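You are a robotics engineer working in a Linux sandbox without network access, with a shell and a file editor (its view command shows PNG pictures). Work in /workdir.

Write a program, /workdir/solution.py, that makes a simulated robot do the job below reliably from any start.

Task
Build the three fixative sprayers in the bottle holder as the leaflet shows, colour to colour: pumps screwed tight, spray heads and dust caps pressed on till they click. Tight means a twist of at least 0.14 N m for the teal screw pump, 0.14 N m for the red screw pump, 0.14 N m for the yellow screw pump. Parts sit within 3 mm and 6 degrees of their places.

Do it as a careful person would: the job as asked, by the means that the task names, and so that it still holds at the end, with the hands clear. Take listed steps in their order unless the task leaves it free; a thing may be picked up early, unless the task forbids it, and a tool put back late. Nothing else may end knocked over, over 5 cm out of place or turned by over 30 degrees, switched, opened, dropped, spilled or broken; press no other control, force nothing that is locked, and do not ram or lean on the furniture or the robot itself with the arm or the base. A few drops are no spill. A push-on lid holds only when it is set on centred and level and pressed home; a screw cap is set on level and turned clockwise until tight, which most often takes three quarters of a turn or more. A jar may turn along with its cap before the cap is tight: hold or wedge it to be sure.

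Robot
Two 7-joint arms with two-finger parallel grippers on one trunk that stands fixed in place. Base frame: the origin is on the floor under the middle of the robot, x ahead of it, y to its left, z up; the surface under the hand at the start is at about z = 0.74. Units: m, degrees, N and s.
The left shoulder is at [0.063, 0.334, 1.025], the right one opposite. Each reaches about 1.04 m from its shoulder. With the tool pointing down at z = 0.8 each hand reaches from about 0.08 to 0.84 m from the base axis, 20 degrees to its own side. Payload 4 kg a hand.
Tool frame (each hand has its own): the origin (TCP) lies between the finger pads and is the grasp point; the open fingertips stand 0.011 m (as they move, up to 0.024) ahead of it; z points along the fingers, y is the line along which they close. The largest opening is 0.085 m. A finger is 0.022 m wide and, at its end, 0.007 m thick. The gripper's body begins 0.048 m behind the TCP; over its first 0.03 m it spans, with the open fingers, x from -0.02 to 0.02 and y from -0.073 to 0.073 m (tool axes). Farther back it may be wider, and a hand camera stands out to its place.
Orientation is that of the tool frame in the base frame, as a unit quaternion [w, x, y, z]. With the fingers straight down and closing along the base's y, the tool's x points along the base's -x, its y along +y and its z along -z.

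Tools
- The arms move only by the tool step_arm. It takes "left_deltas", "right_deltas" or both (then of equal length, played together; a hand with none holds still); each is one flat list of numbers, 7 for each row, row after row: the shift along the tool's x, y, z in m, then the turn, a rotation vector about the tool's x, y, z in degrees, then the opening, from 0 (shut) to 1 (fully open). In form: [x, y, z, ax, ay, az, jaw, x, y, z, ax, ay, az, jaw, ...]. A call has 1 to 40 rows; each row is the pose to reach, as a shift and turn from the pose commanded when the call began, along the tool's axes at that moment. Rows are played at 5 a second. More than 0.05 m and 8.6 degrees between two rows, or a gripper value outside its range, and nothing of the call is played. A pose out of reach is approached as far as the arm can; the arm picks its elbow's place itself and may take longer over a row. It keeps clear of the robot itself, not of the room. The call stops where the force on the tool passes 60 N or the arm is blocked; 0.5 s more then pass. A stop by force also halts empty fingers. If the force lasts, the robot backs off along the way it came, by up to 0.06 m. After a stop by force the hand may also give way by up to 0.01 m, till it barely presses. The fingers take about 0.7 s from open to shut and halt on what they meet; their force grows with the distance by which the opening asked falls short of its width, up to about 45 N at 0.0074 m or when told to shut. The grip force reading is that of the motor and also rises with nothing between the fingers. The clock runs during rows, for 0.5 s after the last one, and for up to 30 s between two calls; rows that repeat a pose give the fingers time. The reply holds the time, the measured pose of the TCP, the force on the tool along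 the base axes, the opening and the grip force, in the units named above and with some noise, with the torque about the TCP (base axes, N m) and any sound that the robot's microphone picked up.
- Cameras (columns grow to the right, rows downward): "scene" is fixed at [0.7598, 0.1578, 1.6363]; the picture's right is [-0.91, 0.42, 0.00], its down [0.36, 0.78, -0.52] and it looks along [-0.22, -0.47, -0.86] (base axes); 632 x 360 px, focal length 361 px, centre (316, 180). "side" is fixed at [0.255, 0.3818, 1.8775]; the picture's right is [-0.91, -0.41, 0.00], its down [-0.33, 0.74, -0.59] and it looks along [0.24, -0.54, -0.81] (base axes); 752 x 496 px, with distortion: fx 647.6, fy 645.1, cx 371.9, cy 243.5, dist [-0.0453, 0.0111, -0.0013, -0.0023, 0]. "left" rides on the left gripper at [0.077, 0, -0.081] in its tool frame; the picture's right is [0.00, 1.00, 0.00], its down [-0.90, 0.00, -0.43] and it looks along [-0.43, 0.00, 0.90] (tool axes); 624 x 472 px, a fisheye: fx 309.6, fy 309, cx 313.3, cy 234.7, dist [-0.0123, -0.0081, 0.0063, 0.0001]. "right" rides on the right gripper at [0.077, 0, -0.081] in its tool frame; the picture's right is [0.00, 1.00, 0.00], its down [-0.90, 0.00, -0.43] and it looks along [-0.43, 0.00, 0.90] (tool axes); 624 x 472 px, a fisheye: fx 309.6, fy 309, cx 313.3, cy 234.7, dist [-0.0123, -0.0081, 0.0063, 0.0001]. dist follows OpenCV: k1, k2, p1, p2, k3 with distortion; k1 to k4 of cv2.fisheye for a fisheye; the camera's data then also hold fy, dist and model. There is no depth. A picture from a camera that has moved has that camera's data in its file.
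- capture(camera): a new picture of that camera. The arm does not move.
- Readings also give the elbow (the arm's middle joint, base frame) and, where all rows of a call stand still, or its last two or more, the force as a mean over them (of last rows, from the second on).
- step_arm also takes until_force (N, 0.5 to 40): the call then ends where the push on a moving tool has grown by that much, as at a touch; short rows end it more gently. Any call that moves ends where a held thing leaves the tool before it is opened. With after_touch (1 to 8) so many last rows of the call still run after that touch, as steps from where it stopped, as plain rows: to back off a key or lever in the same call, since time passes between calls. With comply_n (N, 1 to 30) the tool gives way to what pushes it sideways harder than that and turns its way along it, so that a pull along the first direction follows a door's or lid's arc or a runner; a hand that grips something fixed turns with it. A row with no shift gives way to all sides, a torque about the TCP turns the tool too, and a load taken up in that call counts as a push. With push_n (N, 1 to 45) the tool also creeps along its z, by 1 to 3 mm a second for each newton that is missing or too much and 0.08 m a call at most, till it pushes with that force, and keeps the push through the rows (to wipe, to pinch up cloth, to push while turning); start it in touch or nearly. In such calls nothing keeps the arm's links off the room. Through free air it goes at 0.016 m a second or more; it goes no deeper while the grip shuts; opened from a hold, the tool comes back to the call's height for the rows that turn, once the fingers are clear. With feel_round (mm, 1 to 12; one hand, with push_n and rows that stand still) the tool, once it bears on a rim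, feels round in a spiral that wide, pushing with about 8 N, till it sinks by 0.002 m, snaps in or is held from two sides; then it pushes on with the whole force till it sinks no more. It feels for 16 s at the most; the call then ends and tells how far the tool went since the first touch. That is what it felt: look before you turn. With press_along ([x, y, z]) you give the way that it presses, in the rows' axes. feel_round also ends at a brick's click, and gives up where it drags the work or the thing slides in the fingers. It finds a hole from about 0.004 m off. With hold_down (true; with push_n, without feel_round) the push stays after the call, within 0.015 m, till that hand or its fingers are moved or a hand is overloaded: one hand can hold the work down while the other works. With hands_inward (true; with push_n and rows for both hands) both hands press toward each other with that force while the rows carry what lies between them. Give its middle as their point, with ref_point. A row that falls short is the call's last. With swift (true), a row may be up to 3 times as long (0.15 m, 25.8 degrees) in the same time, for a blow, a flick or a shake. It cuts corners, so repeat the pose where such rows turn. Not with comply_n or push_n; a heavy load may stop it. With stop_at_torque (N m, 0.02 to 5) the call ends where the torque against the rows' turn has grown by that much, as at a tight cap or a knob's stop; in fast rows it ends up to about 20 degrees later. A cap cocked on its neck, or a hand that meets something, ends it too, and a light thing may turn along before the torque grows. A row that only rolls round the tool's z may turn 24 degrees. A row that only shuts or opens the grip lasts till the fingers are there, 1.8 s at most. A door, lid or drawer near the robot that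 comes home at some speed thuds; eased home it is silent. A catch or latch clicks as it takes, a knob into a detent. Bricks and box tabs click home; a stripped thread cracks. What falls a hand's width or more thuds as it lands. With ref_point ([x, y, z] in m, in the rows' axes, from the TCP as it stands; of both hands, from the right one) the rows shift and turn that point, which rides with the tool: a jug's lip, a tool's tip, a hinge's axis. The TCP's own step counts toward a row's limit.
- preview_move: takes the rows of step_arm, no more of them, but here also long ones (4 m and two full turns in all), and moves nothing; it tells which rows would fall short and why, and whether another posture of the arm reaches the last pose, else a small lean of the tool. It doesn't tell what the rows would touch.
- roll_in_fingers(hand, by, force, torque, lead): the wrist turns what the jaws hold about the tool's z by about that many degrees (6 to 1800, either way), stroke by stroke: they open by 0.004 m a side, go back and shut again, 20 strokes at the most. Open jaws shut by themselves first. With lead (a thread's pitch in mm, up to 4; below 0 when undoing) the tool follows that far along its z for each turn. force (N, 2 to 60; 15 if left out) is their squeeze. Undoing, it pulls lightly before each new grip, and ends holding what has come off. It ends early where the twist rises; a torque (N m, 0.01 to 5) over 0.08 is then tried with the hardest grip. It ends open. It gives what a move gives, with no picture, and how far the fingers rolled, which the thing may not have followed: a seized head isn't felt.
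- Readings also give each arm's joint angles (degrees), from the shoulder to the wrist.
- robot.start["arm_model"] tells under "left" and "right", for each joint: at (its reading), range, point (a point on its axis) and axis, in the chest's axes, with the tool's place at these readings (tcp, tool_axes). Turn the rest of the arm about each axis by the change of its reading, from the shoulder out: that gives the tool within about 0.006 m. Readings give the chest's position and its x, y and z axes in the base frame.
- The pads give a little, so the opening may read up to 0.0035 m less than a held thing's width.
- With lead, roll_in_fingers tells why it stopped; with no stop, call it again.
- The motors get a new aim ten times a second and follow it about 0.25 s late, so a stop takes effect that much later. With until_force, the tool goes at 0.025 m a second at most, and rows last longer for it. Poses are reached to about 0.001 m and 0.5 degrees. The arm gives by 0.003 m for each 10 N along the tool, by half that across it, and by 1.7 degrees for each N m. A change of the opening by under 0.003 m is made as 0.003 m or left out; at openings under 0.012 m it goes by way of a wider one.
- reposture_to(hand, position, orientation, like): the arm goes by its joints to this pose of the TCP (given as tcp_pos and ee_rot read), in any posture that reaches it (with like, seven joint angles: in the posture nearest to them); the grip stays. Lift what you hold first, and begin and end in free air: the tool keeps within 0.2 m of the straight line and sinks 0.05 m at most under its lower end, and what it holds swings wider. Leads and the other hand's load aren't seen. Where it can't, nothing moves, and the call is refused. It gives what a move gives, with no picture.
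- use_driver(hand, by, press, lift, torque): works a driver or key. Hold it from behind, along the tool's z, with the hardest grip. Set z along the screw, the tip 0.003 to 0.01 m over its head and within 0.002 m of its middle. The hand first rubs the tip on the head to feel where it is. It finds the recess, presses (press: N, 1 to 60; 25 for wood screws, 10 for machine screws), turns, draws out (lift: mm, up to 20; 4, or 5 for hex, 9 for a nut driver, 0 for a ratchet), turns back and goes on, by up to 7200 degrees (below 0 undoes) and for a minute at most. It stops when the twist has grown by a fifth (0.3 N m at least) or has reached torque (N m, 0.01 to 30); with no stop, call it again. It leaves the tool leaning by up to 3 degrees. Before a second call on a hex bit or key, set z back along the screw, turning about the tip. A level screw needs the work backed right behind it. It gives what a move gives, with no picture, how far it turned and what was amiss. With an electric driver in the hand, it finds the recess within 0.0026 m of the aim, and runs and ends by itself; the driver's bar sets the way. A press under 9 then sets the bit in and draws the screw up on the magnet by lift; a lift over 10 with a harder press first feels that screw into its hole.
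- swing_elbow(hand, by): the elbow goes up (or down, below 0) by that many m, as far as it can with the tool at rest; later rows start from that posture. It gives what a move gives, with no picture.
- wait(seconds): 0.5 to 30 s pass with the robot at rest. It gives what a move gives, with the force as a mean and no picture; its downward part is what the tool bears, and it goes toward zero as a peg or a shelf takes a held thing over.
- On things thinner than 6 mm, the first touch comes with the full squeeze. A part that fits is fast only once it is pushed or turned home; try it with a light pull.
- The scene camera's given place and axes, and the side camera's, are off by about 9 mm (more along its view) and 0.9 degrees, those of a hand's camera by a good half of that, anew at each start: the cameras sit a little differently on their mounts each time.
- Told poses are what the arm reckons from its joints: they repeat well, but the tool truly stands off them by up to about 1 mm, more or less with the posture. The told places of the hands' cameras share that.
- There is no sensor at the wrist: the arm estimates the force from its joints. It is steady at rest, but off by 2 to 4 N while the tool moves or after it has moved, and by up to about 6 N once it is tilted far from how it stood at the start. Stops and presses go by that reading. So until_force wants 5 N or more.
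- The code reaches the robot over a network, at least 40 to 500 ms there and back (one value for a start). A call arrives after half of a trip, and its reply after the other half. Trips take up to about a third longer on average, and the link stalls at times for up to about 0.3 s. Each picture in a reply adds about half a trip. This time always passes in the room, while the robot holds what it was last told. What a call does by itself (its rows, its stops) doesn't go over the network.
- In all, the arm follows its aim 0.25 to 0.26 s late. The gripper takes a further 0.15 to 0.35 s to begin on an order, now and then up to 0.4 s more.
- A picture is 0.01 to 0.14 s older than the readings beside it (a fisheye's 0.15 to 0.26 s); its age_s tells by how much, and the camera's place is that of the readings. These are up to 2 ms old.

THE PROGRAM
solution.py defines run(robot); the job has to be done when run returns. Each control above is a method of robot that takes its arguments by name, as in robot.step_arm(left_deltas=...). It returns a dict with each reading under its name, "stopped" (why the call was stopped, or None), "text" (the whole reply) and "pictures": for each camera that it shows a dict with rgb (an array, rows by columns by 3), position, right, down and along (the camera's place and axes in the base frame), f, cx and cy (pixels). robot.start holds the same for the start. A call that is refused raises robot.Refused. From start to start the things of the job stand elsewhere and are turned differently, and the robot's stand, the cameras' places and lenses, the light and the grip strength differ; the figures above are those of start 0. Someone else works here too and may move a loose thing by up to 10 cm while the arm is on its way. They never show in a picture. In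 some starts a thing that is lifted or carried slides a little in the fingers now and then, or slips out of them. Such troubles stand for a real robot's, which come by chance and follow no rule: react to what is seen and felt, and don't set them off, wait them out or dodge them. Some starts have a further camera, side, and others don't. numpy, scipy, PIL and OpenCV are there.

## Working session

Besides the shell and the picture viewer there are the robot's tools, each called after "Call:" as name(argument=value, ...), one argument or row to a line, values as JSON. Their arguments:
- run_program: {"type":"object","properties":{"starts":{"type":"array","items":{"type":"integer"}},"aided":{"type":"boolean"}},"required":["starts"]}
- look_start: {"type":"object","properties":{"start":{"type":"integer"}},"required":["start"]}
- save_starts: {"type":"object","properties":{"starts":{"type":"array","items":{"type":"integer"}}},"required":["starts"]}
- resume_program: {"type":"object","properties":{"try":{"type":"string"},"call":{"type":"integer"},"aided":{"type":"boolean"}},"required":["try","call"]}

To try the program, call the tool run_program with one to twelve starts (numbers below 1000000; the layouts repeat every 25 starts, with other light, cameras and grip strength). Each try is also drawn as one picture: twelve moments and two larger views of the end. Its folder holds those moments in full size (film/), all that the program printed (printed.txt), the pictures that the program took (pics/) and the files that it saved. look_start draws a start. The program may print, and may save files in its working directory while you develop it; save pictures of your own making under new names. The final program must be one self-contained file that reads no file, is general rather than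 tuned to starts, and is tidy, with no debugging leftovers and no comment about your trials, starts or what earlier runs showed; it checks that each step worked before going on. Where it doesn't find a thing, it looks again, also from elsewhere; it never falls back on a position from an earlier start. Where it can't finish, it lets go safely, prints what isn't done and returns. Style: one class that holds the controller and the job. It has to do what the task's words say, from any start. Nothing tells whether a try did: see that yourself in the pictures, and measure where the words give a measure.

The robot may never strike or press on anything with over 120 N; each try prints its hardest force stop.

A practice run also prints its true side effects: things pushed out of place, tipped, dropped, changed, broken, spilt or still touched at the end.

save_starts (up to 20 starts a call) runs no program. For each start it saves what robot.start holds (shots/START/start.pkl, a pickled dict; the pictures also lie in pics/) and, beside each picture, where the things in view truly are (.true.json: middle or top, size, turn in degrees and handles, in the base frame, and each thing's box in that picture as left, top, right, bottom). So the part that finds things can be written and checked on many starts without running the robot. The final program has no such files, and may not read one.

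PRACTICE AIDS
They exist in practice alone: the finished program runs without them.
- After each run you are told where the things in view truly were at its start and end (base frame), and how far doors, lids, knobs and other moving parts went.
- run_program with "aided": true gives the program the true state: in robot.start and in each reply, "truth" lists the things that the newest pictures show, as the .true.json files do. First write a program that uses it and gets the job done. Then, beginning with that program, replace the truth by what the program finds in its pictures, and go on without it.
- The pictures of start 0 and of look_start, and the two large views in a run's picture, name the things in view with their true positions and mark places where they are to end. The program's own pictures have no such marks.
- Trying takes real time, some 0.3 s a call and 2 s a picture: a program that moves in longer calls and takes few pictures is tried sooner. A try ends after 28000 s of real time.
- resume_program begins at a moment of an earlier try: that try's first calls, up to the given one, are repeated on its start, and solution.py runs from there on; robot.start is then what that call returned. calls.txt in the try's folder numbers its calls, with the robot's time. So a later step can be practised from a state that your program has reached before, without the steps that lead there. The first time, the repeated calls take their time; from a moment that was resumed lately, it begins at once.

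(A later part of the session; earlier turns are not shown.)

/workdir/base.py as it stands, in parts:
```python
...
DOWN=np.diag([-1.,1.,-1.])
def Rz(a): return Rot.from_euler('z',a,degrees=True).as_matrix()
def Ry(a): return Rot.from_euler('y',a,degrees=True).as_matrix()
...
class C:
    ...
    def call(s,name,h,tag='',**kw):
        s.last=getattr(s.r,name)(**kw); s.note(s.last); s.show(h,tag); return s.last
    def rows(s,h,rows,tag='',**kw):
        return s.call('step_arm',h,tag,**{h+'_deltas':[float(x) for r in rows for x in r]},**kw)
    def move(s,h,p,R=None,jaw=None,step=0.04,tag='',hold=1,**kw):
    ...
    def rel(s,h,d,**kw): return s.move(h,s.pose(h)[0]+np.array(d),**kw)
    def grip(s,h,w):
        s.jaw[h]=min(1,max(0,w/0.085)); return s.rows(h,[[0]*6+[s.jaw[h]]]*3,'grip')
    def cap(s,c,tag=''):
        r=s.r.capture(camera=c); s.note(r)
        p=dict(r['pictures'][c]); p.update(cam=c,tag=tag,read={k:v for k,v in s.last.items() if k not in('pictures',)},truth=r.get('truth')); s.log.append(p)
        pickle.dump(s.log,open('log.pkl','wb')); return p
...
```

Call:
resume_program(
  try="runs/009_start4",
  call=135,
  aided=true,
)

```text
start 4: the program ran to its end; ended at 244 s after 34 calls; force stops 0; side effects: spray teal bottle is still touched; spray teal pump is still touched; picture: runs/010_start4/film.png
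truly, at the start (base frame, m): small teal bottle middle [0.487, -0.008, 0.796], turned 8.0 degrees; small red bottle middle [0.67, -0.014, 0.796], turned 56.0 degrees; small yellow bottle middle [0.543, -0.075, 0.796], turned 111.0 degrees; teal screw pump middle [0.461, -0.346, 0.753], turned -116.0 degrees; teal spray head middle [0.691, -0.254, 0.748], turned -159.0 degrees; teal dust cap middle [0.517, -0.413, 0.754], turned 53.0 degrees; red screw pump middle [0.647, -0.479, 0.753], turned 117.0 degrees; red spray head middle [0.722, -0.303, 0.748], turned -37.0 degrees; red dust cap middle [0.475, -0.482, 0.754], turned 29.0 degrees; yellow screw pump middle [0.76, -0.648, 0.753], turned -6.0 degrees; yellow spray head middle [0.529, -0.464, 0.748], turned -105.0 degrees; yellow dust cap middle [0.376, -0.566, 0.754], turned 21.0 degrees; red hand rest stick middle [0.634, 0.071, 0.758], turned 0.0 degrees; pump stand middle [0.63, -0.608, 0.786], turned 0.0 degrees; dust trough middle [0.634, 0.128, 0.763], turned 0.0 degrees; grey batten rest middle [0.635, 0.16, 0.749], turned -90.0 degrees
truly, at the end (base frame, m): small teal bottle middle [0.6, -0.254, 0.804], turned -49.0 degrees; small red bottle middle [0.599, -0.34, 0.804], turned 26.0 degrees; small yellow bottle middle [0.599, -0.425, 0.804], turned 72.0 degrees; teal screw pump middle [0.6, -0.254, 0.823], turned -167.0 degrees; teal spray head middle [0.691, -0.254, 0.748], turned -159.0 degrees; teal dust cap middle [0.517, -0.413, 0.754], turned 53.0 degrees; red screw pump middle [0.647, -0.479, 0.753], turned 117.0 degrees; red spray head middle [0.722, -0.303, 0.748], turned -37.0 degrees; red dust cap middle [0.475, -0.482, 0.754], turned 29.0 degrees; yellow screw pump middle [0.76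, -0.648, 0.753], turned -6.0 degrees; yellow spray head middle [0.529, -0.464, 0.748], turned -105.0 degrees; yellow dust cap middle [0.376, -0.566, 0.754], turned 21.0 degrees; sprayer leaflet middle [0.883, -0.34, 0.873], turned -90.0 degrees; red hand rest stick middle [0.634, 0.071, 0.758], turned 0.0 degrees; pump stand middle [0.63, -0.608, 0.786], turned 0.0 degrees; ledge rail middle [0.634, 0.245, 0.766], turned 0.0 degrees
.601, -0.254, 0.824]), (103.0, 1, [0.6, -0.254, 0.804])]
turn r 214.0 [0.6009, -0.2541, 0.8714] F [-3.5, -2.5, 11.9] T [0.01, -0.09, 0.21] w 0.0283 49.7 q [0, 42, -14, 80, 11, 59, -56] None []
[(-29.0, 0, [0.6, -0.254, 0.823]), (74.0, 0, [0.6, -0.254, 0.804])]
turn r 216.2 [0.6007, -0.2542, 0.8713] F [-2.9, -2.5, 12.7] T [0.3, 0.13, 0.01] w 0.0283 49.9 q [5, 41, -5, 80, 4, 59, -80] None []
[(-58.0, 0, [0.6, -0.254, 0.823]), (46.0, 0, [0.6, -0.254, 0.804])]
turn r 218.4 [0.6005, -0.2541, 0.8712] F [-3.5, -1.1, 11.8] T [0.09, 0.12, 0.12] w 0.0283 49.4 q [10, 41, 3, 80, -2, 59, -106] None []
[(-88.0, 0, [0.6, -0.254, 0.823]), (16.0, 0, [0.6, -0.254, 0.804])]
turn r 220.7 [0.6004, -0.2541, 0.8711] F [-3.8, -1.7, 12.3] T [0.07, -0.05, 0.15] w 0.0283 49.6 q [14, 41, 12, 80, -9, 59, -131] None []
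[(-118.0, 0, [0.6, -0.254, 0.823]), (-13.0, 0, [0.6, -0.254, 0.804])]
grip r 222.7 [0.6005, -0.2542, 0.871] F [-0.3, -0.7, -0.8] T [0.12, -0.16, 0.09] w 0.0504 0.0 q [14, 41, 12, 80, -9, 59, -131] None []
 r 226.1 [0.5999, -0.2534, 0.8655] F [-0.1, -0.6, -0.4] T [0.12, 0.02, 0.01] w 0.0504 0.0 q [0, 43, -14, 80, 11, 59, -46] None []
 r 229.6 [0.5996, -0.2545, 0.8727] F [-0.1, -1.4, -0.3] T [0.26, -0.13, -0.02] w 0.0504 0.1 q [-14, 48, -41, 79, 32, 65, 48] None []
 r 230.6 [0.5999, -0.2535, 0.8726] F [-1.0, -1.6, -0.5] T [0.34, -0.23, -0.02] w 0.0504 0.0 q [-14, 48, -41, 79, 33, 65, 48] None []
grip r 232.5 [0.5999, -0.2535, 0.8726] F [-1.0, -1.8, -0.3] T [0.38, -0.25, 0.0] w 0.0288 49.6 q [-14, 48, -41, 79, 33, 65, 48] None []
push r 234.7 [0.6015, -0.2528, 0.8709] F [-7.6, -3.1, 30.0] T [0.15, 0.06, 0.06] w 0.0288 49.5 q [-13, 48, -41, 79, 33, 65, 48] None []
turn r 237.0 [0.6016, -0.2526, 0.8688] F [-7.3, -3.6, 27.9] T [0.28, -0.05, 0.24] w 0.0283 49.6 q [-12, 47, -37, 79, 30, 63, 36] None []
[(-128.0, 0, [0.601, -0.254, 0.823]), (-14.0, 0, [0.6, -0.254, 0.804])]
turn r 239.3 [0.6018, -0.2523, 0.8643] F [-7.0, -1.9, 27.5] T [0.28, -0.08, 0.21] w 0.0283 49.4 q [-10, 46, -33, 80, 26, 61, 23] None []
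[(-138.0, 0, [0.6, -0.254, 0.823]), (-20.0, 0, [0.6, -0.254, 0.804])]
turn r 241.5 [0.6016, -0.2526, 0.8638] F [-6.9, -1.5, 30.0] T [0.3, -0.02, 0.28] w 0.0283 49.7 q [-8, 45, -29, 80, 23, 60, 10] None []
[(-153.0, 0, [0.6, -0.254, 0.823]), (-35.0, 0, [0.6, -0.254, 0.804])]
turn r 243.7 [0.6027, -0.2528, 0.8637] F [-6.8, -2.0, 29.5] T [0.13, 0.03, 0.14] w 0.0283 49.8 q [-6, 44, -25, 80, 20, 59, -2] None []
[(-167.0, 1, [0.6, -0.254, 0.823]), (-49.0, 1, [0.6, -0.254, 0.804])]
```

```bash
cd /workdir; cut -c1-330 runs/010_start4/printed.txt | head -16
```

```text
grip r 193.2 [0.6, -0.2546, 0.8734] F [-0.6, -0.9, -0.8] T [0.21, -0.13, 0.05] w 0.0504 0.1 q [12, 41, 7, 80, -5, 59, -134] None []
 r 196.5 [0.5993, -0.2535, 0.8648] F [-1.0, 0.6, -0.4] T [0.01, -0.02, 0.06] w 0.0504 0.1 q [-2, 43, -19, 80, 15, 60, -49] None []
 r 200.1 [0.6001, -0.2541, 0.8738] F [-1.0, -1.0, -0.7] T [0.16, -0.26, -0.07] w 0.0504 0.1 q [-16, 49, -46, 79, 36, 67, 46] None []
 r 201.0 [0.6001, -0.2539, 0.8721] F [-0.7, -1.6, -0.5] T [0.27, -0.14, -0.04] w 0.0504 0.0 q [-16, 50, -46, 78, 36, 67, 46] None []
grip r 202.8 [0.6001, -0.254, 0.8723] F [-0.7, -1.4, -0.5] T [0.26, -0.18, -0.04] w 0.0283 49.8 q [-16, 50, -46, 78, 36, 67, 46] None []
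push r 204.9 [0.6006, -0.254, 0.8721] F [-2.7, -3.1, 13.0] T [0.23, 0.04, -0.06] w 0.0283 49.8 q [-16, 50, -46, 79, 36, 67, 46] None []
turn r 207.2 [0.6006, -0.254, 0.8718] F [-3.0, -1.8, 10.5] T [0.04, -0.04, 0.09] w 0.0283 49.8 q [-12, 47, -38, 79, 30, 64, 20] None []
[(61.0, 0, [0.6, -0.254, 0.823]), (146.0, 0, [0.6, -0.254, 0.804])]
turn r 209.5 [0.6011, -0.2537, 0.8716] F [-2.1, -2.5, 11.6] T [0.29, 0.12, 0.06] w 0.0283 49.5 q [-8, 45, -30, 79, 24, 62, -5] None []
[(31.0, 0, [0.6, -0.254, 0.824]), (130.0, 1, [0.6, -0.254, 0.804])]
turn r 211.7 [0.6018, -0.2539, 0.8716] F [-3.6, -2.2, 11.6] T [0.06, -0.06, 0.06] w 0.0283 50.3 q [-4, 43, -22, 79, 17, 61, -30] None []
[(1.0, 1, [0.601, -0.254, 0.824]), (103.0, 1, [0.6, -0.254, 0.804])]
turn r 214.0 [0.6009, -0.2541, 0.8714] F [-3.5, -2.5, 11.9] T [0.01, -0.09, 0.21] w 0.0283 49.7 q [0, 42, -14, 80, 11, 59, -56] None []
[(-29.0, 0, [0.6, -0.254, 0.823]), (74.0, 0, [0.6, -0.254, 0.804])]
turn r 216.2 [0.6007, -0.2542, 0.8713] F [-2.9, -2.5, 12.7] T [0.3, 0.13, 0.01] w 0.0283 49.9 q [5, 41, -5, 80, 4, 59, -80] None []
[(-58.0, 0, [0.6, -0.254, 0.823]), (46.0, 0, [0.6, -0.254, 0.804])]
```

```bash
cd /workdir; cat base.py > solution.py; cat >> solution.py <<'E'
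def run(robot):
    c=C(robot); h='right'; c.jaw[h]=0.6
    n='teal screw pump'; b='small teal bottle'
    S=np.array([0.600,-0.254])
    def tr(): c.cap(h); print('      ',[(c.th[x]['yaw'],c.th[x]['tilt'],c.th[x]['centre']) for x in (n,b)], (c.th[n]['yaw']-c.th[b]['yaw'])%360-360)
    c.grip(h,0.05); c.rel(h,[0,0,0.03]); c.rel(h,[0,0,0.0])
    for rep,push in enumerate((12,20,30,40,45)):
        c.move(h,[*S,0.90],Rz(170)@DOWN,jaw=0.025/0.085); c.move(h,[*S,0.892],Rz(170)@DOWN)
        c.move(h,[*S,0.88],until_force=5)
        c.grip(h,0.0)
        c.rows(h,[[0,0,0,0,0,0,c.jaw[h]]]*8,'push',push_n=push)
        c.rows(h,[[0,0,0,0,0,5*i,c.jaw[h]] for i in list(range(1,13 if rep else 20))],'turn',push_n=push)
        c.call('wait',h,'wait',seconds=0.5)
        c.call('wait',h,'wait',seconds=1.5)
        tr()
        c.grip(h,0.04); c.call('wait',h,'wait',seconds=1.0); tr()
        c.rel(h,[0,0,0.01])
E
```

```text
(no output)
```

Call:
resume_program(
  try="runs/009_start4",
  call=135,
  aided=true,
)

```text
start 4: the program ran to its end; ended at 297 s after 68 calls; force stops 0; side effects: spray teal bottle is still touched; picture: runs/011_start4/film.png
truly, at the start (base frame, m): small teal bottle middle [0.487, -0.008, 0.796], turned 8.0 degrees; small red bottle middle [0.67, -0.014, 0.796], turned 56.0 degrees; small yellow bottle middle [0.543, -0.075, 0.796], turned 111.0 degrees; teal screw pump middle [0.461, -0.346, 0.753], turned -116.0 degrees; teal spray head middle [0.691, -0.254, 0.748], turned -159.0 degrees; teal dust cap middle [0.517, -0.413, 0.754], turned 53.0 degrees; red screw pump middle [0.647, -0.479, 0.753], turned 117.0 degrees; red spray head middle [0.722, -0.303, 0.748], turned -37.0 degrees; red dust cap middle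 [0.475, -0.482, 0.754], turned 29.0 degrees; yellow screw pump middle [0.76, -0.648, 0.753], turned -6.0 degrees; yellow spray head middle [0.529, -0.464, 0.748], turned -105.0 degrees; yellow dust cap middle [0.376, -0.566, 0.754], turned 21.0 degrees; red hand rest stick middle [0.634, 0.071, 0.758], turned 0.0 degrees; pump stand middle [0.63, -0.608, 0.786], turned 0.0 degrees; dust trough middle [0.634, 0.128, 0.763], turned 0.0 degrees; grey batten rest middle [0.635, 0.16, 0.749], turned -90.0 degrees
truly, at the end (base frame, m): small teal bottle middle [0.6, -0.255, 0.804], turned 0.0 degrees; small red bottle middle [0.599, -0.34, 0.804], turned 26.0 degrees; small yellow bottle middle [0.599, -0.425, 0.804], turned 72.0 degrees; teal screw pump middle [0.6, -0.255, 0.823], turned -118.0 degrees; teal spray head middle [0.691, -0.254, 0.748], turned -159.0 degrees; teal dust cap middle [0.517, -0.413, 0.754], turned 53.0 degrees; red screw pump middle [0.647, -0.479, 0.753], turned 117.0 degrees; red spray head middle [0.722, -0.303, 0.748], turned -37.0 degrees; red dust cap middle [0.475, -0.482, 0.754], turned 29.0 degrees; yellow screw pump middle [0.76, -0.648, 0.753], turned -6.0 degrees; yellow spray head middle [0.529, -0.464, 0.748], turned -105.0 degrees; yellow dust cap middle [0.376, -0.566, 0.754], turned 21.0 degrees; sprayer leaflet middle [0.883, -0.34, 0.873], turned -90.0 degrees; red hand rest stick middle [0.634, 0.071, 0.758], turned 0.0 degrees; pump stand middle [0.63, -0.608, 0.786], turned 0.0 degrees; ledge rail middle [0.634, 0.245, 0.766], turned 0.0 degrees
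25, -0.2556, 0.8624] F [-9.9, -4.5, 38.9] T [-0.08, 0.27, 0.05] w 0.0283 45.3 q [10, 42, 4, 80, -2, 58, -76] None []
       [(-119.0, 1, [0.601, -0.254, 0.823]), (-1.0, 1, [0.601, -0.254, 0.804])] -118.0
grip r 274.1 [0.602, -0.2564, 0.8629] F [-0.9, -0.8, -0.5] T [0.16, -0.14, 0.07] w 0.0403 0.0 q [10, 42, 4, 80, -2, 58, -76] None []
wait r 275.8 [0.602, -0.2564, 0.8629] F [-0.8, -0.8, -0.5] T [0.15, -0.14, 0.06] w 0.0403 0.0 q [10, 42, 4, 80, -2, 58, -76] None []
       [(-119.0, 0, [0.6, -0.255, 0.823]), (-1.0, 0, [0.6, -0.255, 0.804])] -118.0
 r 276.8 [0.6004, -0.2552, 0.855] F [-3.0, -2.8, 13.4] T [0.12, 0.1, 0.2] w 0.0412 3.6 q [10, 42, 4, 81, -3, 57, -76] None []
 r 277.9 [0.6001, -0.2527, 0.8624] F [-2.2, -1.4, 7.1] T [0.16, -0.06, -0.1] w 0.0283 19.5 q [9, 42, 1, 80, 0, 58, -66] stopped in row 3 (right hand): the held thing left the tool; the commanded pose is now the measured one ['stopped in row 3 (right hand): the held thing left the tool; the commanded pose is now the measured one']
 r 280.1 [0.6, -0.2542, 0.8876] F [-0.7, -0.9, -2.4] T [0.18, -0.12, -0.15] w 0.0283 18.5 q [2, 41, -11, 78, 8, 62, -24] None []
 r 281.1 [0.6, -0.2543, 0.8801] F [-1.4, -0.9, -1.8] T [0.2, -0.26, 0.08] w 0.0283 18.6 q [2, 41, -11, 79, 8, 61, -24] None []
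grip r 282.5 [0.6, -0.2544, 0.8796] F [-1.2, -1.0, -1.9] T [0.17, -0.25, 0.08] w 0.0283 48.1 q [2, 41, -11, 79, 8, 61, -24] None []
push r 284.6 [0.5995, -0.2539, 0.8624] F [-15.1, -4.7, 43.3] T [0.08, 0.49, 0.15] w 0.0283 47.2 q [2, 42, -11, 80, 9, 58, -24] None []
turn r 287.6 [0.6011, -0.253, 0.862] F [-14.2, -3.4, 43.5] T [-0.22, 0.16, 0.34] w 0.0283 47.6 q [12, 42, 6, 81, -4, 58, -74] None []
wait r 288.6 [0.6012, -0.253, 0.862] F [-13.9, -3.0, 43.2] T [-0.26, 0.14, 0.24] w 0.0283 47.6 q [12, 42, 6, 81, -4, 58, -74] None []
wait r 290.7 [0.6013, -0.253, 0.862] F [-13.6, -2.8, 43.2] T [-0.24, 0.17, 0.15] w 0.0283 47.0 q [12, 42, 6, 81, -4, 58, -74] None []
       [(-118.0, 0, [0.601, -0.254, 0.823]), (0.0, 0, [0.601, -0.254, 0.804])] -118.0
grip r 293.6 [0.6009, -0.2537, 0.8625] F [-2.0, -1.5, -0.9] T [0.3, -0.37, 0.02] w 0.0403 0.1 q [12, 42, 6, 80, -4, 58, -74] None []
wait r 295.1 [0.6009, -0.2537, 0.8624] F [-2.0, -1.5, -0.9] T [0.31, -0.34, 0.03] w 0.0403 0.1 q [12, 42, 6, 80, -4, 58, -74] None []
       [(-118.0, 0, [0.6, -0.255, 0.823]), (0.0, 0, [0.6, -0.255, 0.804])] -118.0
 r 296.7 [0.6004, -0.2545, 0.8549] F [-5.0, -3.5, 16.6] T [0.26, 0.06, 0.03] w 0.0407 4.7 q [12, 42, 6, 81, -5, 57, -74] None []
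```

```bash
cd /workdir; sed -e 's/ q \[[^]]*\]//' runs/011_start4/printed.txt | cut -c1-150
```

```text
grip r 193.2 [0.6, -0.2546, 0.8734] F [-0.6, -0.9, -0.8] T [0.21, -0.13, 0.05] w 0.0504 0.1 None []
 r 194.1 [0.5997, -0.2541, 0.8958] F [-0.8, -1.1, -0.7] T [0.27, -0.17, -0.02] w 0.0504 0.1 None []
 r 195.1 [0.5996, -0.254, 0.8955] F [-0.8, -1.1, -0.8] T [0.25, -0.16, -0.02] w 0.0504 0.1 None []
 r 199.1 [0.5996, -0.2543, 0.8998] F [-1.0, -0.4, -1.0] T [0.2, -0.22, 0.04] w 0.0256 0.1 None []
 r 200.0 [0.6004, -0.2539, 0.892] F [-1.3, -1.0, -0.2] T [0.24, -0.25, 0.14] w 0.0256 0.1 None []
 r 201.2 [0.6012, -0.2543, 0.8876] F [-1.3, -1.2, 0.5] T [0.23, -0.14, 0.05] w 0.0256 0.5 stopped in row 2 (right hand): the force on the tool changed
grip r 202.8 [0.6011, -0.2541, 0.8884] F [-0.9, -1.9, 1.1] T [0.19, -0.27, 0.02] w 0.0195 49.5 None []
push r 204.9 [0.6012, -0.2542, 0.8884] F [-2.5, -2.3, 10.8] T [0.17, -0.18, 0.03] w 0.0195 49.8 None []
turn r 209.4 [0.6006, -0.2545, 0.8882] F [-3.6, -3.0, 12.4] T [0.32, 0.02, 0.08] w 0.0195 50.1 None []
wait r 210.5 [0.6007, -0.2544, 0.8882] F [-3.6, -2.6, 12.4] T [0.28, 0.02, 0.05] w 0.0195 49.6 None []
wait r 212.5 [0.6007, -0.2543, 0.8882] F [-3.4, -2.5, 12.4] T [0.29, 0.01, 0.03] w 0.0195 49.9 None []
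       [(-4.0, 1, [0.6, -0.254, 0.824]), (97.0, 1, [0.6, -0.254, 0.804])] -101.0
grip r 214.8 [0.6009, -0.2543, 0.8883] F [-0.1, -0.6, 0.4] T [0.17, -0.08, -0.05] w 0.0399 0.0 None []
wait r 216.4 [0.6009, -0.2543, 0.8882] F [-0.2, -0.6, 0.4] T [0.17, -0.09, -0.07] w 0.0399 0.0 None []
       [(-5.0, 0, [0.599, -0.254, 0.823]), (97.0, 0, [0.599, -0.254, 0.804])] -102.0
 r 217.4 [0.6009, -0.2542, 0.8912] F [0.2, -1.4, -0.4] T [0.28, 0.0, -0.16] w 0.0399 0.0 None []
 r 220.6 [0.5997, -0.2535, 0.8999] F [-1.0, -1.2, -0.6] T [0.2, -0.27, 0.08] w 0.0252 0.1 None []
 r 221.5 [0.5999, -0.2546, 0.892] F [-1.2, -0.8, -0.8] T [0.02, -0.16, 0.13] w 0.0252 0.1 None []
 r 222.7 [0.6007, -0.2535, 0.8872] F [-0.2, -0.5, 0.8] T [0.04, -0.01, 0.07] w 0.0252 0.0 stopped in row 2 (right hand): the force on the tool changed
grip r 224.3 [0.6004, -0.2537, 0.8884] F [0.4, -1.9, 2.8] T [0.03, 0.0, -0.03] w 0.0195 49.9 None []
push r 226.4 [0.6012, -0.2537, 0.8886] F [-3.2, -3.1, 19.8] T [-0.05, 0.13, 0.01] w 0.0195 49.2 None []
turn r 229.4 [0.6009, -0.2546, 0.8878] F [-4.0, -4.5, 19.2] T [0.12, 0.05, 0.13] w 0.0195 49.7 None []
wait r 230.5 [0.6007, -0.2544, 0.8878] F [-5.1, -4.0, 19.9] T [0.2, 0.11, 0.08] w 0.0195 49.7 None []
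wait r 232.6 [0.6008, -0.2544, 0.8878] F [-5.2, -4.1, 19.8] T [0.23, 0.04, 0.01] w 0.0195 49.4 None []
       [(-61.0, 0, [0.6, -0.254, 0.823]), (48.0, 0, [0.6, -0.254, 0.804])] -109.0
grip r 234.6 [0.6014, -0.2549, 0.8878] F [-0.7, -0.6, 0.2] T [0.08, -0.23, -0.04] w 0.0399 0.0 None []
wait r 236.2 [0.6014, -0.2549, 0.8878] F [-0.8, -0.5, 0.2] T [0.08, -0.26, -0.04] w 0.0399 0.0 None []
       [(-61.0, 0, [0.599, -0.254, 0.823]), (48.0, 0, [0.599, -0.254, 0.804])] -109.0
 r 237.2 [0.6009, -0.2535, 0.8858] F [-0.1, 0.0, 0.1] T [0.05, -0.18, 0.06] w 0.0399 0.0 None []
 r 239.5 [0.5999, -0.2539, 0.8997] F [-0.7, -1.0, -1.4] T [0.22, -0.18, -0.06] w 0.0252 0.2 None []
 r 240.5 [0.5997, -0.2543, 0.8915] F [-1.9, -0.7, -0.3] T [0.11, -0.36, 0.11] w 0.0252 0.0 None []
 r 241.6 [0.5993, -0.2543, 0.8862] F [-0.6, -0.2, -0.1] T [0.04, -0.14, 0.12] w 0.0275 8.4 stopped in row 2 (right hand): the force on the tool change
grip r 243.7 [0.5997, -0.2539, 0.888] F [-1.0, -1.1, 1.5] T [0.07, -0.21, 0.01] w 0.0195 47.1 None []
push r 245.8 [0.6026, -0.2534, 0.8882] F [-5.2, -2.3, 29.6] T [-0.08, -0.11, 0.03] w 0.0195 47.5 None []
turn r 248.8 [0.6008, -0.2541, 0.8875] F [-6.9, -3.6, 29.4] T [0.13, 0.02, 0.31] w 0.0195 47.1 None []
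wait r 249.8 [0.6008, -0.2541, 0.8875] F [-7.0, -3.5, 29.5] T [0.11, 0.02, 0.18] w 0.0195 47.5 None []
wait r 251.8 [0.6007, -0.2542, 0.8875] F [-7.3, -3.5, 29.3] T [0.1, -0.02, 0.13] w 0.0195 47.5 None []
       [(-119.0, 0, [0.6, -0.254, 0.823]), (-1.0, 0, [0.6, -0.254, 0.804])] -118.0
grip r 254.5 [0.6008, -0.2542, 0.8876] F [0.0, -1.8, -0.1] T [0.18, -0.19, 0.09] w 0.0399 0.1 None []
wait r 256.1 [0.6008, -0.2542, 0.8876] F [-0.1, -1.8, -0.1] T [0.18, -0.2, 0.09] w 0.0399 0.0 None []
       [(-119.0, 0, [0.6, -0.254, 0.823]), (-1.0, 0, [0.6, -0.254, 0.804])] -118.0
 r 257.1 [0.5995, -0.2538, 0.8782] F [-0.3, -0.5, -0.7] T [0.16, -0.14, 0.15] w 0.0399 0.1 None []
 r 259.5 [0.6005, -0.2544, 0.8997] F [-1.8, -1.1, -1.1] T [0.24, -0.26, -0.03] w 0.0288 18.8 None []
 r 260.4 [0.5999, -0.2538, 0.8922] F [-0.8, -1.3, -1.5] T [0.13, -0.16, 0.07] w 0.0288 19.3 None []
 r 261.6 [0.5996, -0.2537, 0.8802] F [-1.0, -0.7, -0.7] T [0.13, -0.19, 0.16] w 0.0288 19.8 None []
grip r 263.2 [0.5996, -0.2537, 0.8802] F [-1.1, -0.9, 0.2] T [0.12, -0.17, 0.16] w 0.0288 47.3 None []
push r 265.4 [0.6024, -0.2548, 0.8651] F [-5.4, -3.6, 25.1] T [0.18, -0.13, -0.02] w 0.0283 46.6 None []
turn r 268.5 [0.6023, -0.2555, 0.8624] F [-10.4, -4.8, 38.9] T [-0.06, 0.3, 0.18] w 0.0283 45.5 None []
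wait r 269.6 [0.6024, -0.2555, 0.8624] F [-10.1, -4.4, 38.9] T [-0.06, 0.27, 0.09] w 0.0283 45.5 None []
wait r 271.6 [0.6025, -0.2556, 0.8624] F [-9.9, -4.5, 38.9] T [-0.08, 0.27, 0.05] w 0.0283 45.3 None []
       [(-119.0, 1, [0.601, -0.254, 0.823]), (-1.0, 1, [0.601, -0.254, 0.804])] -118.0
grip r 274.1 [0.602, -0.2564, 0.8629] F [-0.9, -0.8, -0.5] T [0.16, -0.14, 0.07] w 0.0403 0.0 None []
wait r 275.8 [0.602, -0.2564, 0.8629] F [-0.8, -0.8, -0.5] T [0.15, -0.14, 0.06] w 0.0403 0.0 None []
       [(-119.0, 0, [0.6, -0.255, 0.823]), (-1.0, 0, [0.6, -0.255, 0.804])] -118.0
 r 276.8 [0.6004, -0.2552, 0.855] F [-3.0, -2.8, 13.4] T [0.12, 0.1, 0.2] w 0.0412 3.6 None []
 r 277.9 [0.6001, -0.2527, 0.8624] F [-2.2, -1.4, 7.1] T [0.16, -0.06, -0.1] w 0.0283 19.5 stopped in row 3 (right hand): the held thing left the tool
 r 280.1 [0.6, -0.2542, 0.8876] F [-0.7, -0.9, -2.4] T [0.18, -0.12, -0.15] w 0.0283 18.5 None []
 r 281.1 [0.6, -0.2543, 0.8801] F [-1.4, -0.9, -1.8] T [0.2, -0.26, 0.08] w 0.0283 18.6 None []
grip r 282.5 [0.6, -0.2544, 0.8796] F [-1.2, -1.0, -1.9] T [0.17, -0.25, 0.08] w 0.0283 48.1 None []
push r 284.6 [0.5995, -0.2539, 0.8624] F [-15.1, -4.7, 43.3] T [0.08, 0.49, 0.15] w 0.0283 47.2 None []
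turn r 287.6 [0.6011, -0.253, 0.862] F [-14.2, -3.4, 43.5] T [-0.22, 0.16, 0.34] w 0.0283 47.6 None []
wait r 288.6 [0.6012, -0.253, 0.862] F [-13.9, -3.0, 43.2] T [-0.26, 0.14, 0.24] w 0.0283 47.6 None []
wait r 290.7 [0.6013, -0.253, 0.862] F [-13.6, -2.8, 43.2] T [-0.24, 0.17, 0.15] w 0.0283 47.0 None []
       [(-118.0, 0, [0.601, -0.254, 0.823]), (0.0, 0, [0.601, -0.254, 0.804])] -118.0
grip r 293.6 [0.6009, -0.2537, 0.8625] F [-2.0, -1.5, -0.9] T [0.3, -0.37, 0.02] w 0.0403 0.1 None []
wait r 295.1 [0.6009, -0.2537, 0.8624] F [-2.0, -1.5, -0.9] T [0.31, -0.34, 0.03] w 0.0403 0.1 None []
       [(-118.0, 0, [0.6, -0.255, 0.823]), (0.0, 0, [0.6, -0.255, 0.804])] -118.0
 r 296.7 [0.6004, -0.2545, 0.8549] F [-5.0, -3.5, 16.6] T [0.26, 0.06, 0.03] w 0.0407 4.7 None []
```

```bash
cd /workdir; cat base.py > solution.py; cat >> solution.py <<'E'
def run(robot):
    c=C(robot); h='right'; c.jaw[h]=0.6
    n='teal screw pump'; b='small teal bottle'
    S=np.array([0.600,-0.254])
    def tr(): c.cap(h); print('      ',[(c.th[x]['yaw'],c.th[x]['tilt'],c.th[x]['centre'][2]) for x in (n,b)], (c.th[n]['yaw']-c.th[b]['yaw'])%360-360)
    c.grip(h,0.05); c.rel(h,[0,0,0.04]); c.move(h,[*S,0.90],Rz(260)@DOWN)
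    Rl=Rz(-40)@Ry(-72)@DOWN@Rz(180); p=np.array([*S,0.815])-0.010*Rl[:,2]
    c.move('left',[0.45,0.05,1.0],Rz(-100)@DOWN); c.move('left',[0.45,0.0,0.95],Rz(-220)@DOWN)
    c.move('left',p-0.10*Rl[:,2]+[0,0,0.05],Rl,jaw=0.7); c.move('left',p-0.06*Rl[:,2],Rl); c.move('left',p,Rl,until_force=8); c.grip('left',0)
    c.move(h,[*S,0.873]); c.grip(h,0)
    c.cap('left'); c.cap('side')
    for k in range(26):
        c.rows(h,[[0,0,0.00004*i,0,0,5*i,c.jaw[h]] for i in (1,2)],'turn'); tr()
E
```

```text
(no output)
```

Call:
resume_program(
  try="runs/009_start4",
  call=135,
  aided=true,
)

```text
start 4: the program ran to its end; ended at 232 s after 65 calls; force stops 0; side effects: spray teal pump is still touched; picture: runs/012_start4/film.png
truly, at the start (base frame, m): small teal bottle middle [0.487, -0.008, 0.796], turned 8.0 degrees; small red bottle middle [0.67, -0.014, 0.796], turned 56.0 degrees; small yellow bottle middle [0.543, -0.075, 0.796], turned 111.0 degrees; teal screw pump middle [0.461, -0.346, 0.753], turned -116.0 degrees; teal spray head middle [0.691, -0.254, 0.748], turned -159.0 degrees; teal dust cap middle [0.517, -0.413, 0.754], turned 53.0 degrees; red screw pump middle [0.647, -0.479, 0.753], turned 117.0 degrees; red spray head middle [0.722, -0.303, 0.748], turned -37.0 degrees; red dust cap middle [0.475, -0.482, 0.754], turned 29.0 degrees; yellow screw pump middle [0.76, -0.648, 0.753], turned -6.0 degrees; yellow spray head middle [0.529, -0.464, 0.748], turned -105.0 degrees; yellow dust cap middle [0.376, -0.566, 0.754], turned 21.0 degrees; red hand rest stick middle [0.634, 0.071, 0.758], turned 0.0 degrees; pump stand middle [0.63, -0.608, 0.786], turned 0.0 degrees; dust trough middle [0.634, 0.128, 0.763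], turned 0.0 degrees; grey batten rest middle [0.635, 0.16, 0.749], turned -90.0 degrees
truly, at the end (base frame, m): small teal bottle middle [0.6, -0.254, 0.804], turned 146.0 degrees; small red bottle middle [0.599, -0.34, 0.804], turned 26.0 degrees; small yellow bottle middle [0.599, -0.425, 0.804], turned 72.0 degrees; teal screw pump middle [0.6, -0.254, 0.824], turned 90.0 degrees; teal spray head middle [0.691, -0.254, 0.748], turned -159.0 degrees; teal dust cap middle [0.517, -0.413, 0.754], turned 53.0 degrees; red screw pump middle [0.647, -0.479, 0.753], turned 117.0 degrees; red spray head middle [0.722, -0.303, 0.748], turned -37.0 degrees; red dust cap middle [0.475, -0.482, 0.754], turned 29.0 degrees; yellow screw pump middle [0.76, -0.648, 0.753], turned -6.0 degrees; yellow spray head middle [0.529, -0.464, 0.748], turned -105.0 degrees; yellow dust cap middle [0.376, -0.566, 0.754], turned 21.0 degrees; sprayer leaflet middle [0.883, -0.34, 0.873], turned -90.0 degrees; red hand rest stick middle [0.634, 0.071, 0.758], turned 0.0 degrees; dust trough middle [0.635, 0.128, 0.763], turned 0.0 degrees; top rail middle [0.634, 0.188, 0.759], turned 0.0 degrees
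joint 7 at its end (1 is at the shoulder); short by 0.0 m and 5.0 degrees)']
       [(90.0, 0, 0.824), (146.0, 0, 0.804)] -56.0
turn r 227.3 [0.5996, -0.2539, 0.873] F [-1.2, -0.3, 0.4] T [0.23, -0.21, -0.03] w 0.0288 49.6 q [42, 83, 112, 81, -86, 113, -175] None ['right hand out of reach, approached as far as the arm can: row 1 (row 1: joint 7 at its end (1 is at the shoulder); short by 0.0 m and 5.0 degrees)']
       [(90.0, 0, 0.824), (146.0, 0, 0.804)] -56.0
turn r 228.1 [0.5996, -0.2539, 0.873] F [-1.2, -0.3, 0.3] T [0.24, -0.24, -0.05] w 0.0288 50.2 q [42, 83, 112, 81, -86, 113, -175] None ['right hand out of reach, approached as far as the arm can: row 1 (row 1: joint 7 at its end (1 is at the shoulder); short by 0.0 m and 5.0 degrees)']
       [(90.0, 0, 0.824), (146.0, 0, 0.804)] -56.0
turn r 229.0 [0.5996, -0.2539, 0.873] F [-1.2, -0.3, 0.3] T [0.25, -0.24, -0.03] w 0.0288 50.1 q [42, 83, 112, 81, -86, 113, -175] None ['right hand out of reach, approached as far as the arm can: row 1 (row 1: joint 7 at its end (1 is at the shoulder); short by 0.0 m and 5.0 degrees)']
       [(90.0, 0, 0.824), (146.0, 0, 0.804)] -56.0
turn r 229.8 [0.5996, -0.2539, 0.873] F [-1.2, -0.3, 0.3] T [0.23, -0.23, -0.03] w 0.0288 50.0 q [42, 83, 112, 81, -86, 113, -175] None ['right hand out of reach, approached as far as the arm can: row 1 (row 1: joint 7 at its end (1 is at the shoulder); short by 0.0 m and 5.0 degrees)']
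       [(90.0, 0, 0.824), (146.0, 0, 0.804)] -56.0
turn r 230.7 [0.5996, -0.2539, 0.873] F [-1.3, -0.4, 0.3] T [0.24, -0.24, -0.05] w 0.0288 50.3 q [42, 83, 112, 81, -86, 113, -175] None ['right hand out of reach, approached as far as the arm can: row 1 (row 1: joint 7 at its end (1 is at the shoulder); short by 0.0 m and 5.0 degrees)']
       [(90.0, 0, 0.824), (146.0, 0, 0.804)] -56.0
turn r 231.5 [0.5996, -0.2539, 0.873] F [-1.2, -0.3, 0.3] T [0.21, -0.22, -0.02] w 0.0288 50.2 q [42, 83, 112, 81, -86, 113, -175] None ['right hand out of reach, approached as far as the arm can: row 1 (row 1: joint 7 at its end (1 is at the shoulder); short by 0.0 m and 5.0 degrees)']
       [(90.0, 0, 0.824), (146.0, 0, 0.804)] -56.0
turn r 232.4 [0.5996, -0.2539, 0.873] F [-1.2, -0.3, 0.3] T [0.2, -0.22, -0.04] w 0.0288 50.2 q [42, 83, 112, 81, -86, 113, -175] None ['right hand out of reach, approached as far as the arm can: row 1 (row 1: joint 7 at its end (1 is at the shoulder); short by 0.0 m and 5.0 degrees)']
       [(90.0, 0, 0.824), (146.0, 0, 0.804)] -56.0
```

```bash
cd /workdir; head -11 runs/012_start4/printed.txt | cut -c1-250;  tail -n +12 runs/012_start4/printed.txt | sed -e 's/ q \[[^]]*\]//' -e 's/turn r [^F]*//' | paste - - | cut -c1-220 | head -16
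```

```text
grip r 193.2 [0.6, -0.2546, 0.8734] F [-0.6, -0.9, -0.8] T [0.21, -0.13, 0.05] w 0.0504 0.1 q [12, 41, 7, 80, -5, 59, -134] None []
 r 194.3 [0.5996, -0.2535, 0.9057] F [-1.1, -0.5, -1.1] T [0.19, -0.25, -0.03] w 0.0504 0.1 q [12, 38, 7, 78, -5, 64, -134] None []
 r 198.0 [0.5993, -0.2543, 0.9016] F [-0.7, -1.0, -0.6] T [0.22, -0.22, 0.01] w 0.0504 0.1 q [40, 83, 117, 79, -87, 118, -176] None ['right hand out of reach, approached as far as the arm can: row 12 (row 12: joint 6, 7 at its end (1 is at the should
 l 201.7 [0.4416, 0.0788, 1.0042] F [1.4, 0.5, 1.1] T [-0.04, 0.39, -0.06] w 0.0853 0.0 q [-2, 72, -118, 85, 72, 117, 176] None ['left hand out of reach, approached as far as the arm can: row 12 (row 12: joint 6, 7 at its end (1 is at the shoulder); 
 l 202.4 [0.4413, 0.0778, 1.0044] F [1.2, 0.7, 0.4] T [-0.09, 0.27, -0.03] w 0.0853 0.0 q [-1, 72, -117, 85, 72, 117, 175] None ['left hand out of reach, approached as far as the arm can: row 1 (row 1: joint 6, 7 at its end (1 is at the shoulder); sh
 l 203.6 [0.44, 0.077, 1.0029] F [0.9, 1.1, 1.7] T [-0.08, 0.35, -0.02] w 0.0592 0.1 q [-1, 71, -117, 86, 72, 117, 176] None ['left hand out of reach, approached as far as the arm can: row 1 (row 1: joint 6, 7 at its end (1 is at the shoulder); short
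 l 204.4 [0.4393, 0.0747, 1.0015] F [0.6, 0.5, 1.0] T [0.04, 0.31, 0.04] w 0.0592 0.0 q [-1, 71, -117, 87, 72, 117, 176] None ['left hand out of reach, approached as far as the arm can: row 1 (row 1: joint 6, 7 at its end (1 is at the shoulder); shor
 l 205.2 [0.4396, 0.0723, 0.9993] F [-0.1, 0.9, 0.9] T [-0.07, 0.19, 0.0] w 0.0592 0.0 q [0, 72, -117, 87, 74, 117, 176] None ['left hand out of reach, approached as far as the arm can: row 1 (row 1: joint 6, 7 at its end (1 is at the shoulder); shor
grip l 207.1 [0.4396, 0.0723, 0.9994] F [-0.2, 0.8, 0.9] T [-0.07, 0.21, 0.01] w 0.0 36.2 q [0, 72, -117, 87, 74, 117, 176] None []
 r 208.1 [0.5997, -0.2537, 0.8731] F [-0.9, 0.4, 0.4] T [0.13, -0.24, 0.02] w 0.0504 0.0 q [42, 82, 110, 81, -85, 111, -175] None []
grip r 210.0 [0.5996, -0.2539, 0.873] F [-0.9, 0.3, 0.4] T [0.12, -0.24, 0.01] w 0.0288 49.7 q [42, 82, 110, 81, -85, 111, -175] None []
F [-1.3, -0.4, 0.5] T [0.25, -0.2, -0.04] w 0.0288 49.8 None ['right hand out of reach, approached as far as the arm can: row 1 (row 1: joint 7 at its end (1 is at the shoulder); short by 0.0 m and 5.0 degrees)']	       
F [-1.2, -0.4, 0.3] T [0.25, -0.21, -0.03] w 0.0288 49.8 None ['right hand out of reach, approached as far as the arm can: row 1 (row 1: joint 7 at its end (1 is at the shoulder); short by 0.0 m and 5.0 degrees)']	      
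F [-1.3, -0.4, 0.3] T [0.26, -0.24, -0.02] w 0.0288 50.0 None ['right hand out of reach, approached as far as the arm can: row 1 (row 1: joint 7 at its end (1 is at the shoulder); short by 0.0 m and 5.0 degrees)']	      
F [-1.3, -0.3, 0.3] T [0.25, -0.23, -0.04] w 0.0288 49.4 None ['right hand out of reach, approached as far as the arm can: row 1 (row 1: joint 7 at its end (1 is at the shoulder); short by 0.0 m and 5.0 degrees)']	      
F [-1.4, -0.3, 0.3] T [0.24, -0.21, -0.04] w 0.0288 49.9 None ['right hand out of reach, approached as far as the arm can: row 1 (row 1: joint 7 at its end (1 is at the shoulder); short by 0.0 m and 5.0 degrees)']	      
F [-1.4, -0.4, 0.4] T [0.26, -0.22, -0.03] w 0.0288 49.7 None ['right hand out of reach, approached as far as the arm can: row 1 (row 1: joint 7 at its end (1 is at the shoulder); short by 0.0 m and 5.0 degrees)']	      
F [-1.3, -0.4, 0.3] T [0.27, -0.24, -0.04] w 0.0288 50.0 None ['right hand out of reach, approached as far as the arm can: row 1 (row 1: joint 7 at its end (1 is at the shoulder); short by 0.0 m and 5.0 degrees)']	      
F [-1.2, -0.4, 0.3] T [0.25, -0.23, -0.03] w 0.0288 49.9 None ['right hand out of reach, approached as far as the arm can: row 1 (row 1: joint 7 at its end (1 is at the shoulder); short by 0.0 m and 5.0 degrees)']	      
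F [-1.3, -0.4, 0.3] T [0.25, -0.23, -0.05] w 0.0288 49.3 None ['right hand out of reach, approached as far as the arm can: row 1 (row 1: joint 7 at its end (1 is at the shoulder); short by 0.0 m and 5.0 degrees)']	      
F [-1.2, -0.4, 0.3] T [0.25, -0.22, -0.04] w 0.0288 49.9 None ['right hand out of reach, approached as far as the arm can: row 1 (row 1: joint 7 at its end (1 is at the shoulder); short by 0.0 m and 5.0 degrees)']	      
F [-1.3, -0.4, 0.4] T [0.25, -0.23, -0.05] w 0.0288 49.4 None ['right hand out of reach, approached as far as the arm can: row 1 (row 1: joint 7 at its end (1 is at the shoulder); short by 0.0 m and 5.0 degrees)']	      
F [-1.3, -0.4, 0.3] T [0.26, -0.23, -0.04] w 0.0288 50.0 None ['right hand out of reach, approached as far as the arm can: row 1 (row 1: joint 7 at its end (1 is at the shoulder); short by 0.0 m and 5.0 degrees)']	      
F [-1.2, -0.4, 0.3] T [0.22, -0.22, -0.03] w 0.0288 49.7 None ['right hand out of reach, approached as far as the arm can: row 1 (row 1: joint 7 at its end (1 is at the shoulder); short by 0.0 m and 5.0 degrees)']	      
F [-1.3, -0.2, 0.3] T [0.21, -0.23, -0.04] w 0.0288 49.3 None ['right hand out of reach, approached as far as the arm can: row 1 (row 1: joint 7 at its end (1 is at the shoulder); short by 0.0 m and 5.0 degrees)']	      
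F [-1.3, -0.3, 0.3] T [0.24, -0.23, -0.02] w 0.0288 50.3 None ['right hand out of reach, approached as far as the arm can: row 1 (row 1: joint 7 at its end (1 is at the shoulder); short by 0.0 m and 5.0 degrees)']	      
F [-1.3, -0.3, 0.3] T [0.25, -0.24, -0.04] w 0.0288 49.7 None ['right hand out of reach, approached as far as the arm can: row 1 (row 1: joint 7 at its end (1 is at the shoulder); short by 0.0 m and 5.0 degrees)']	      
```

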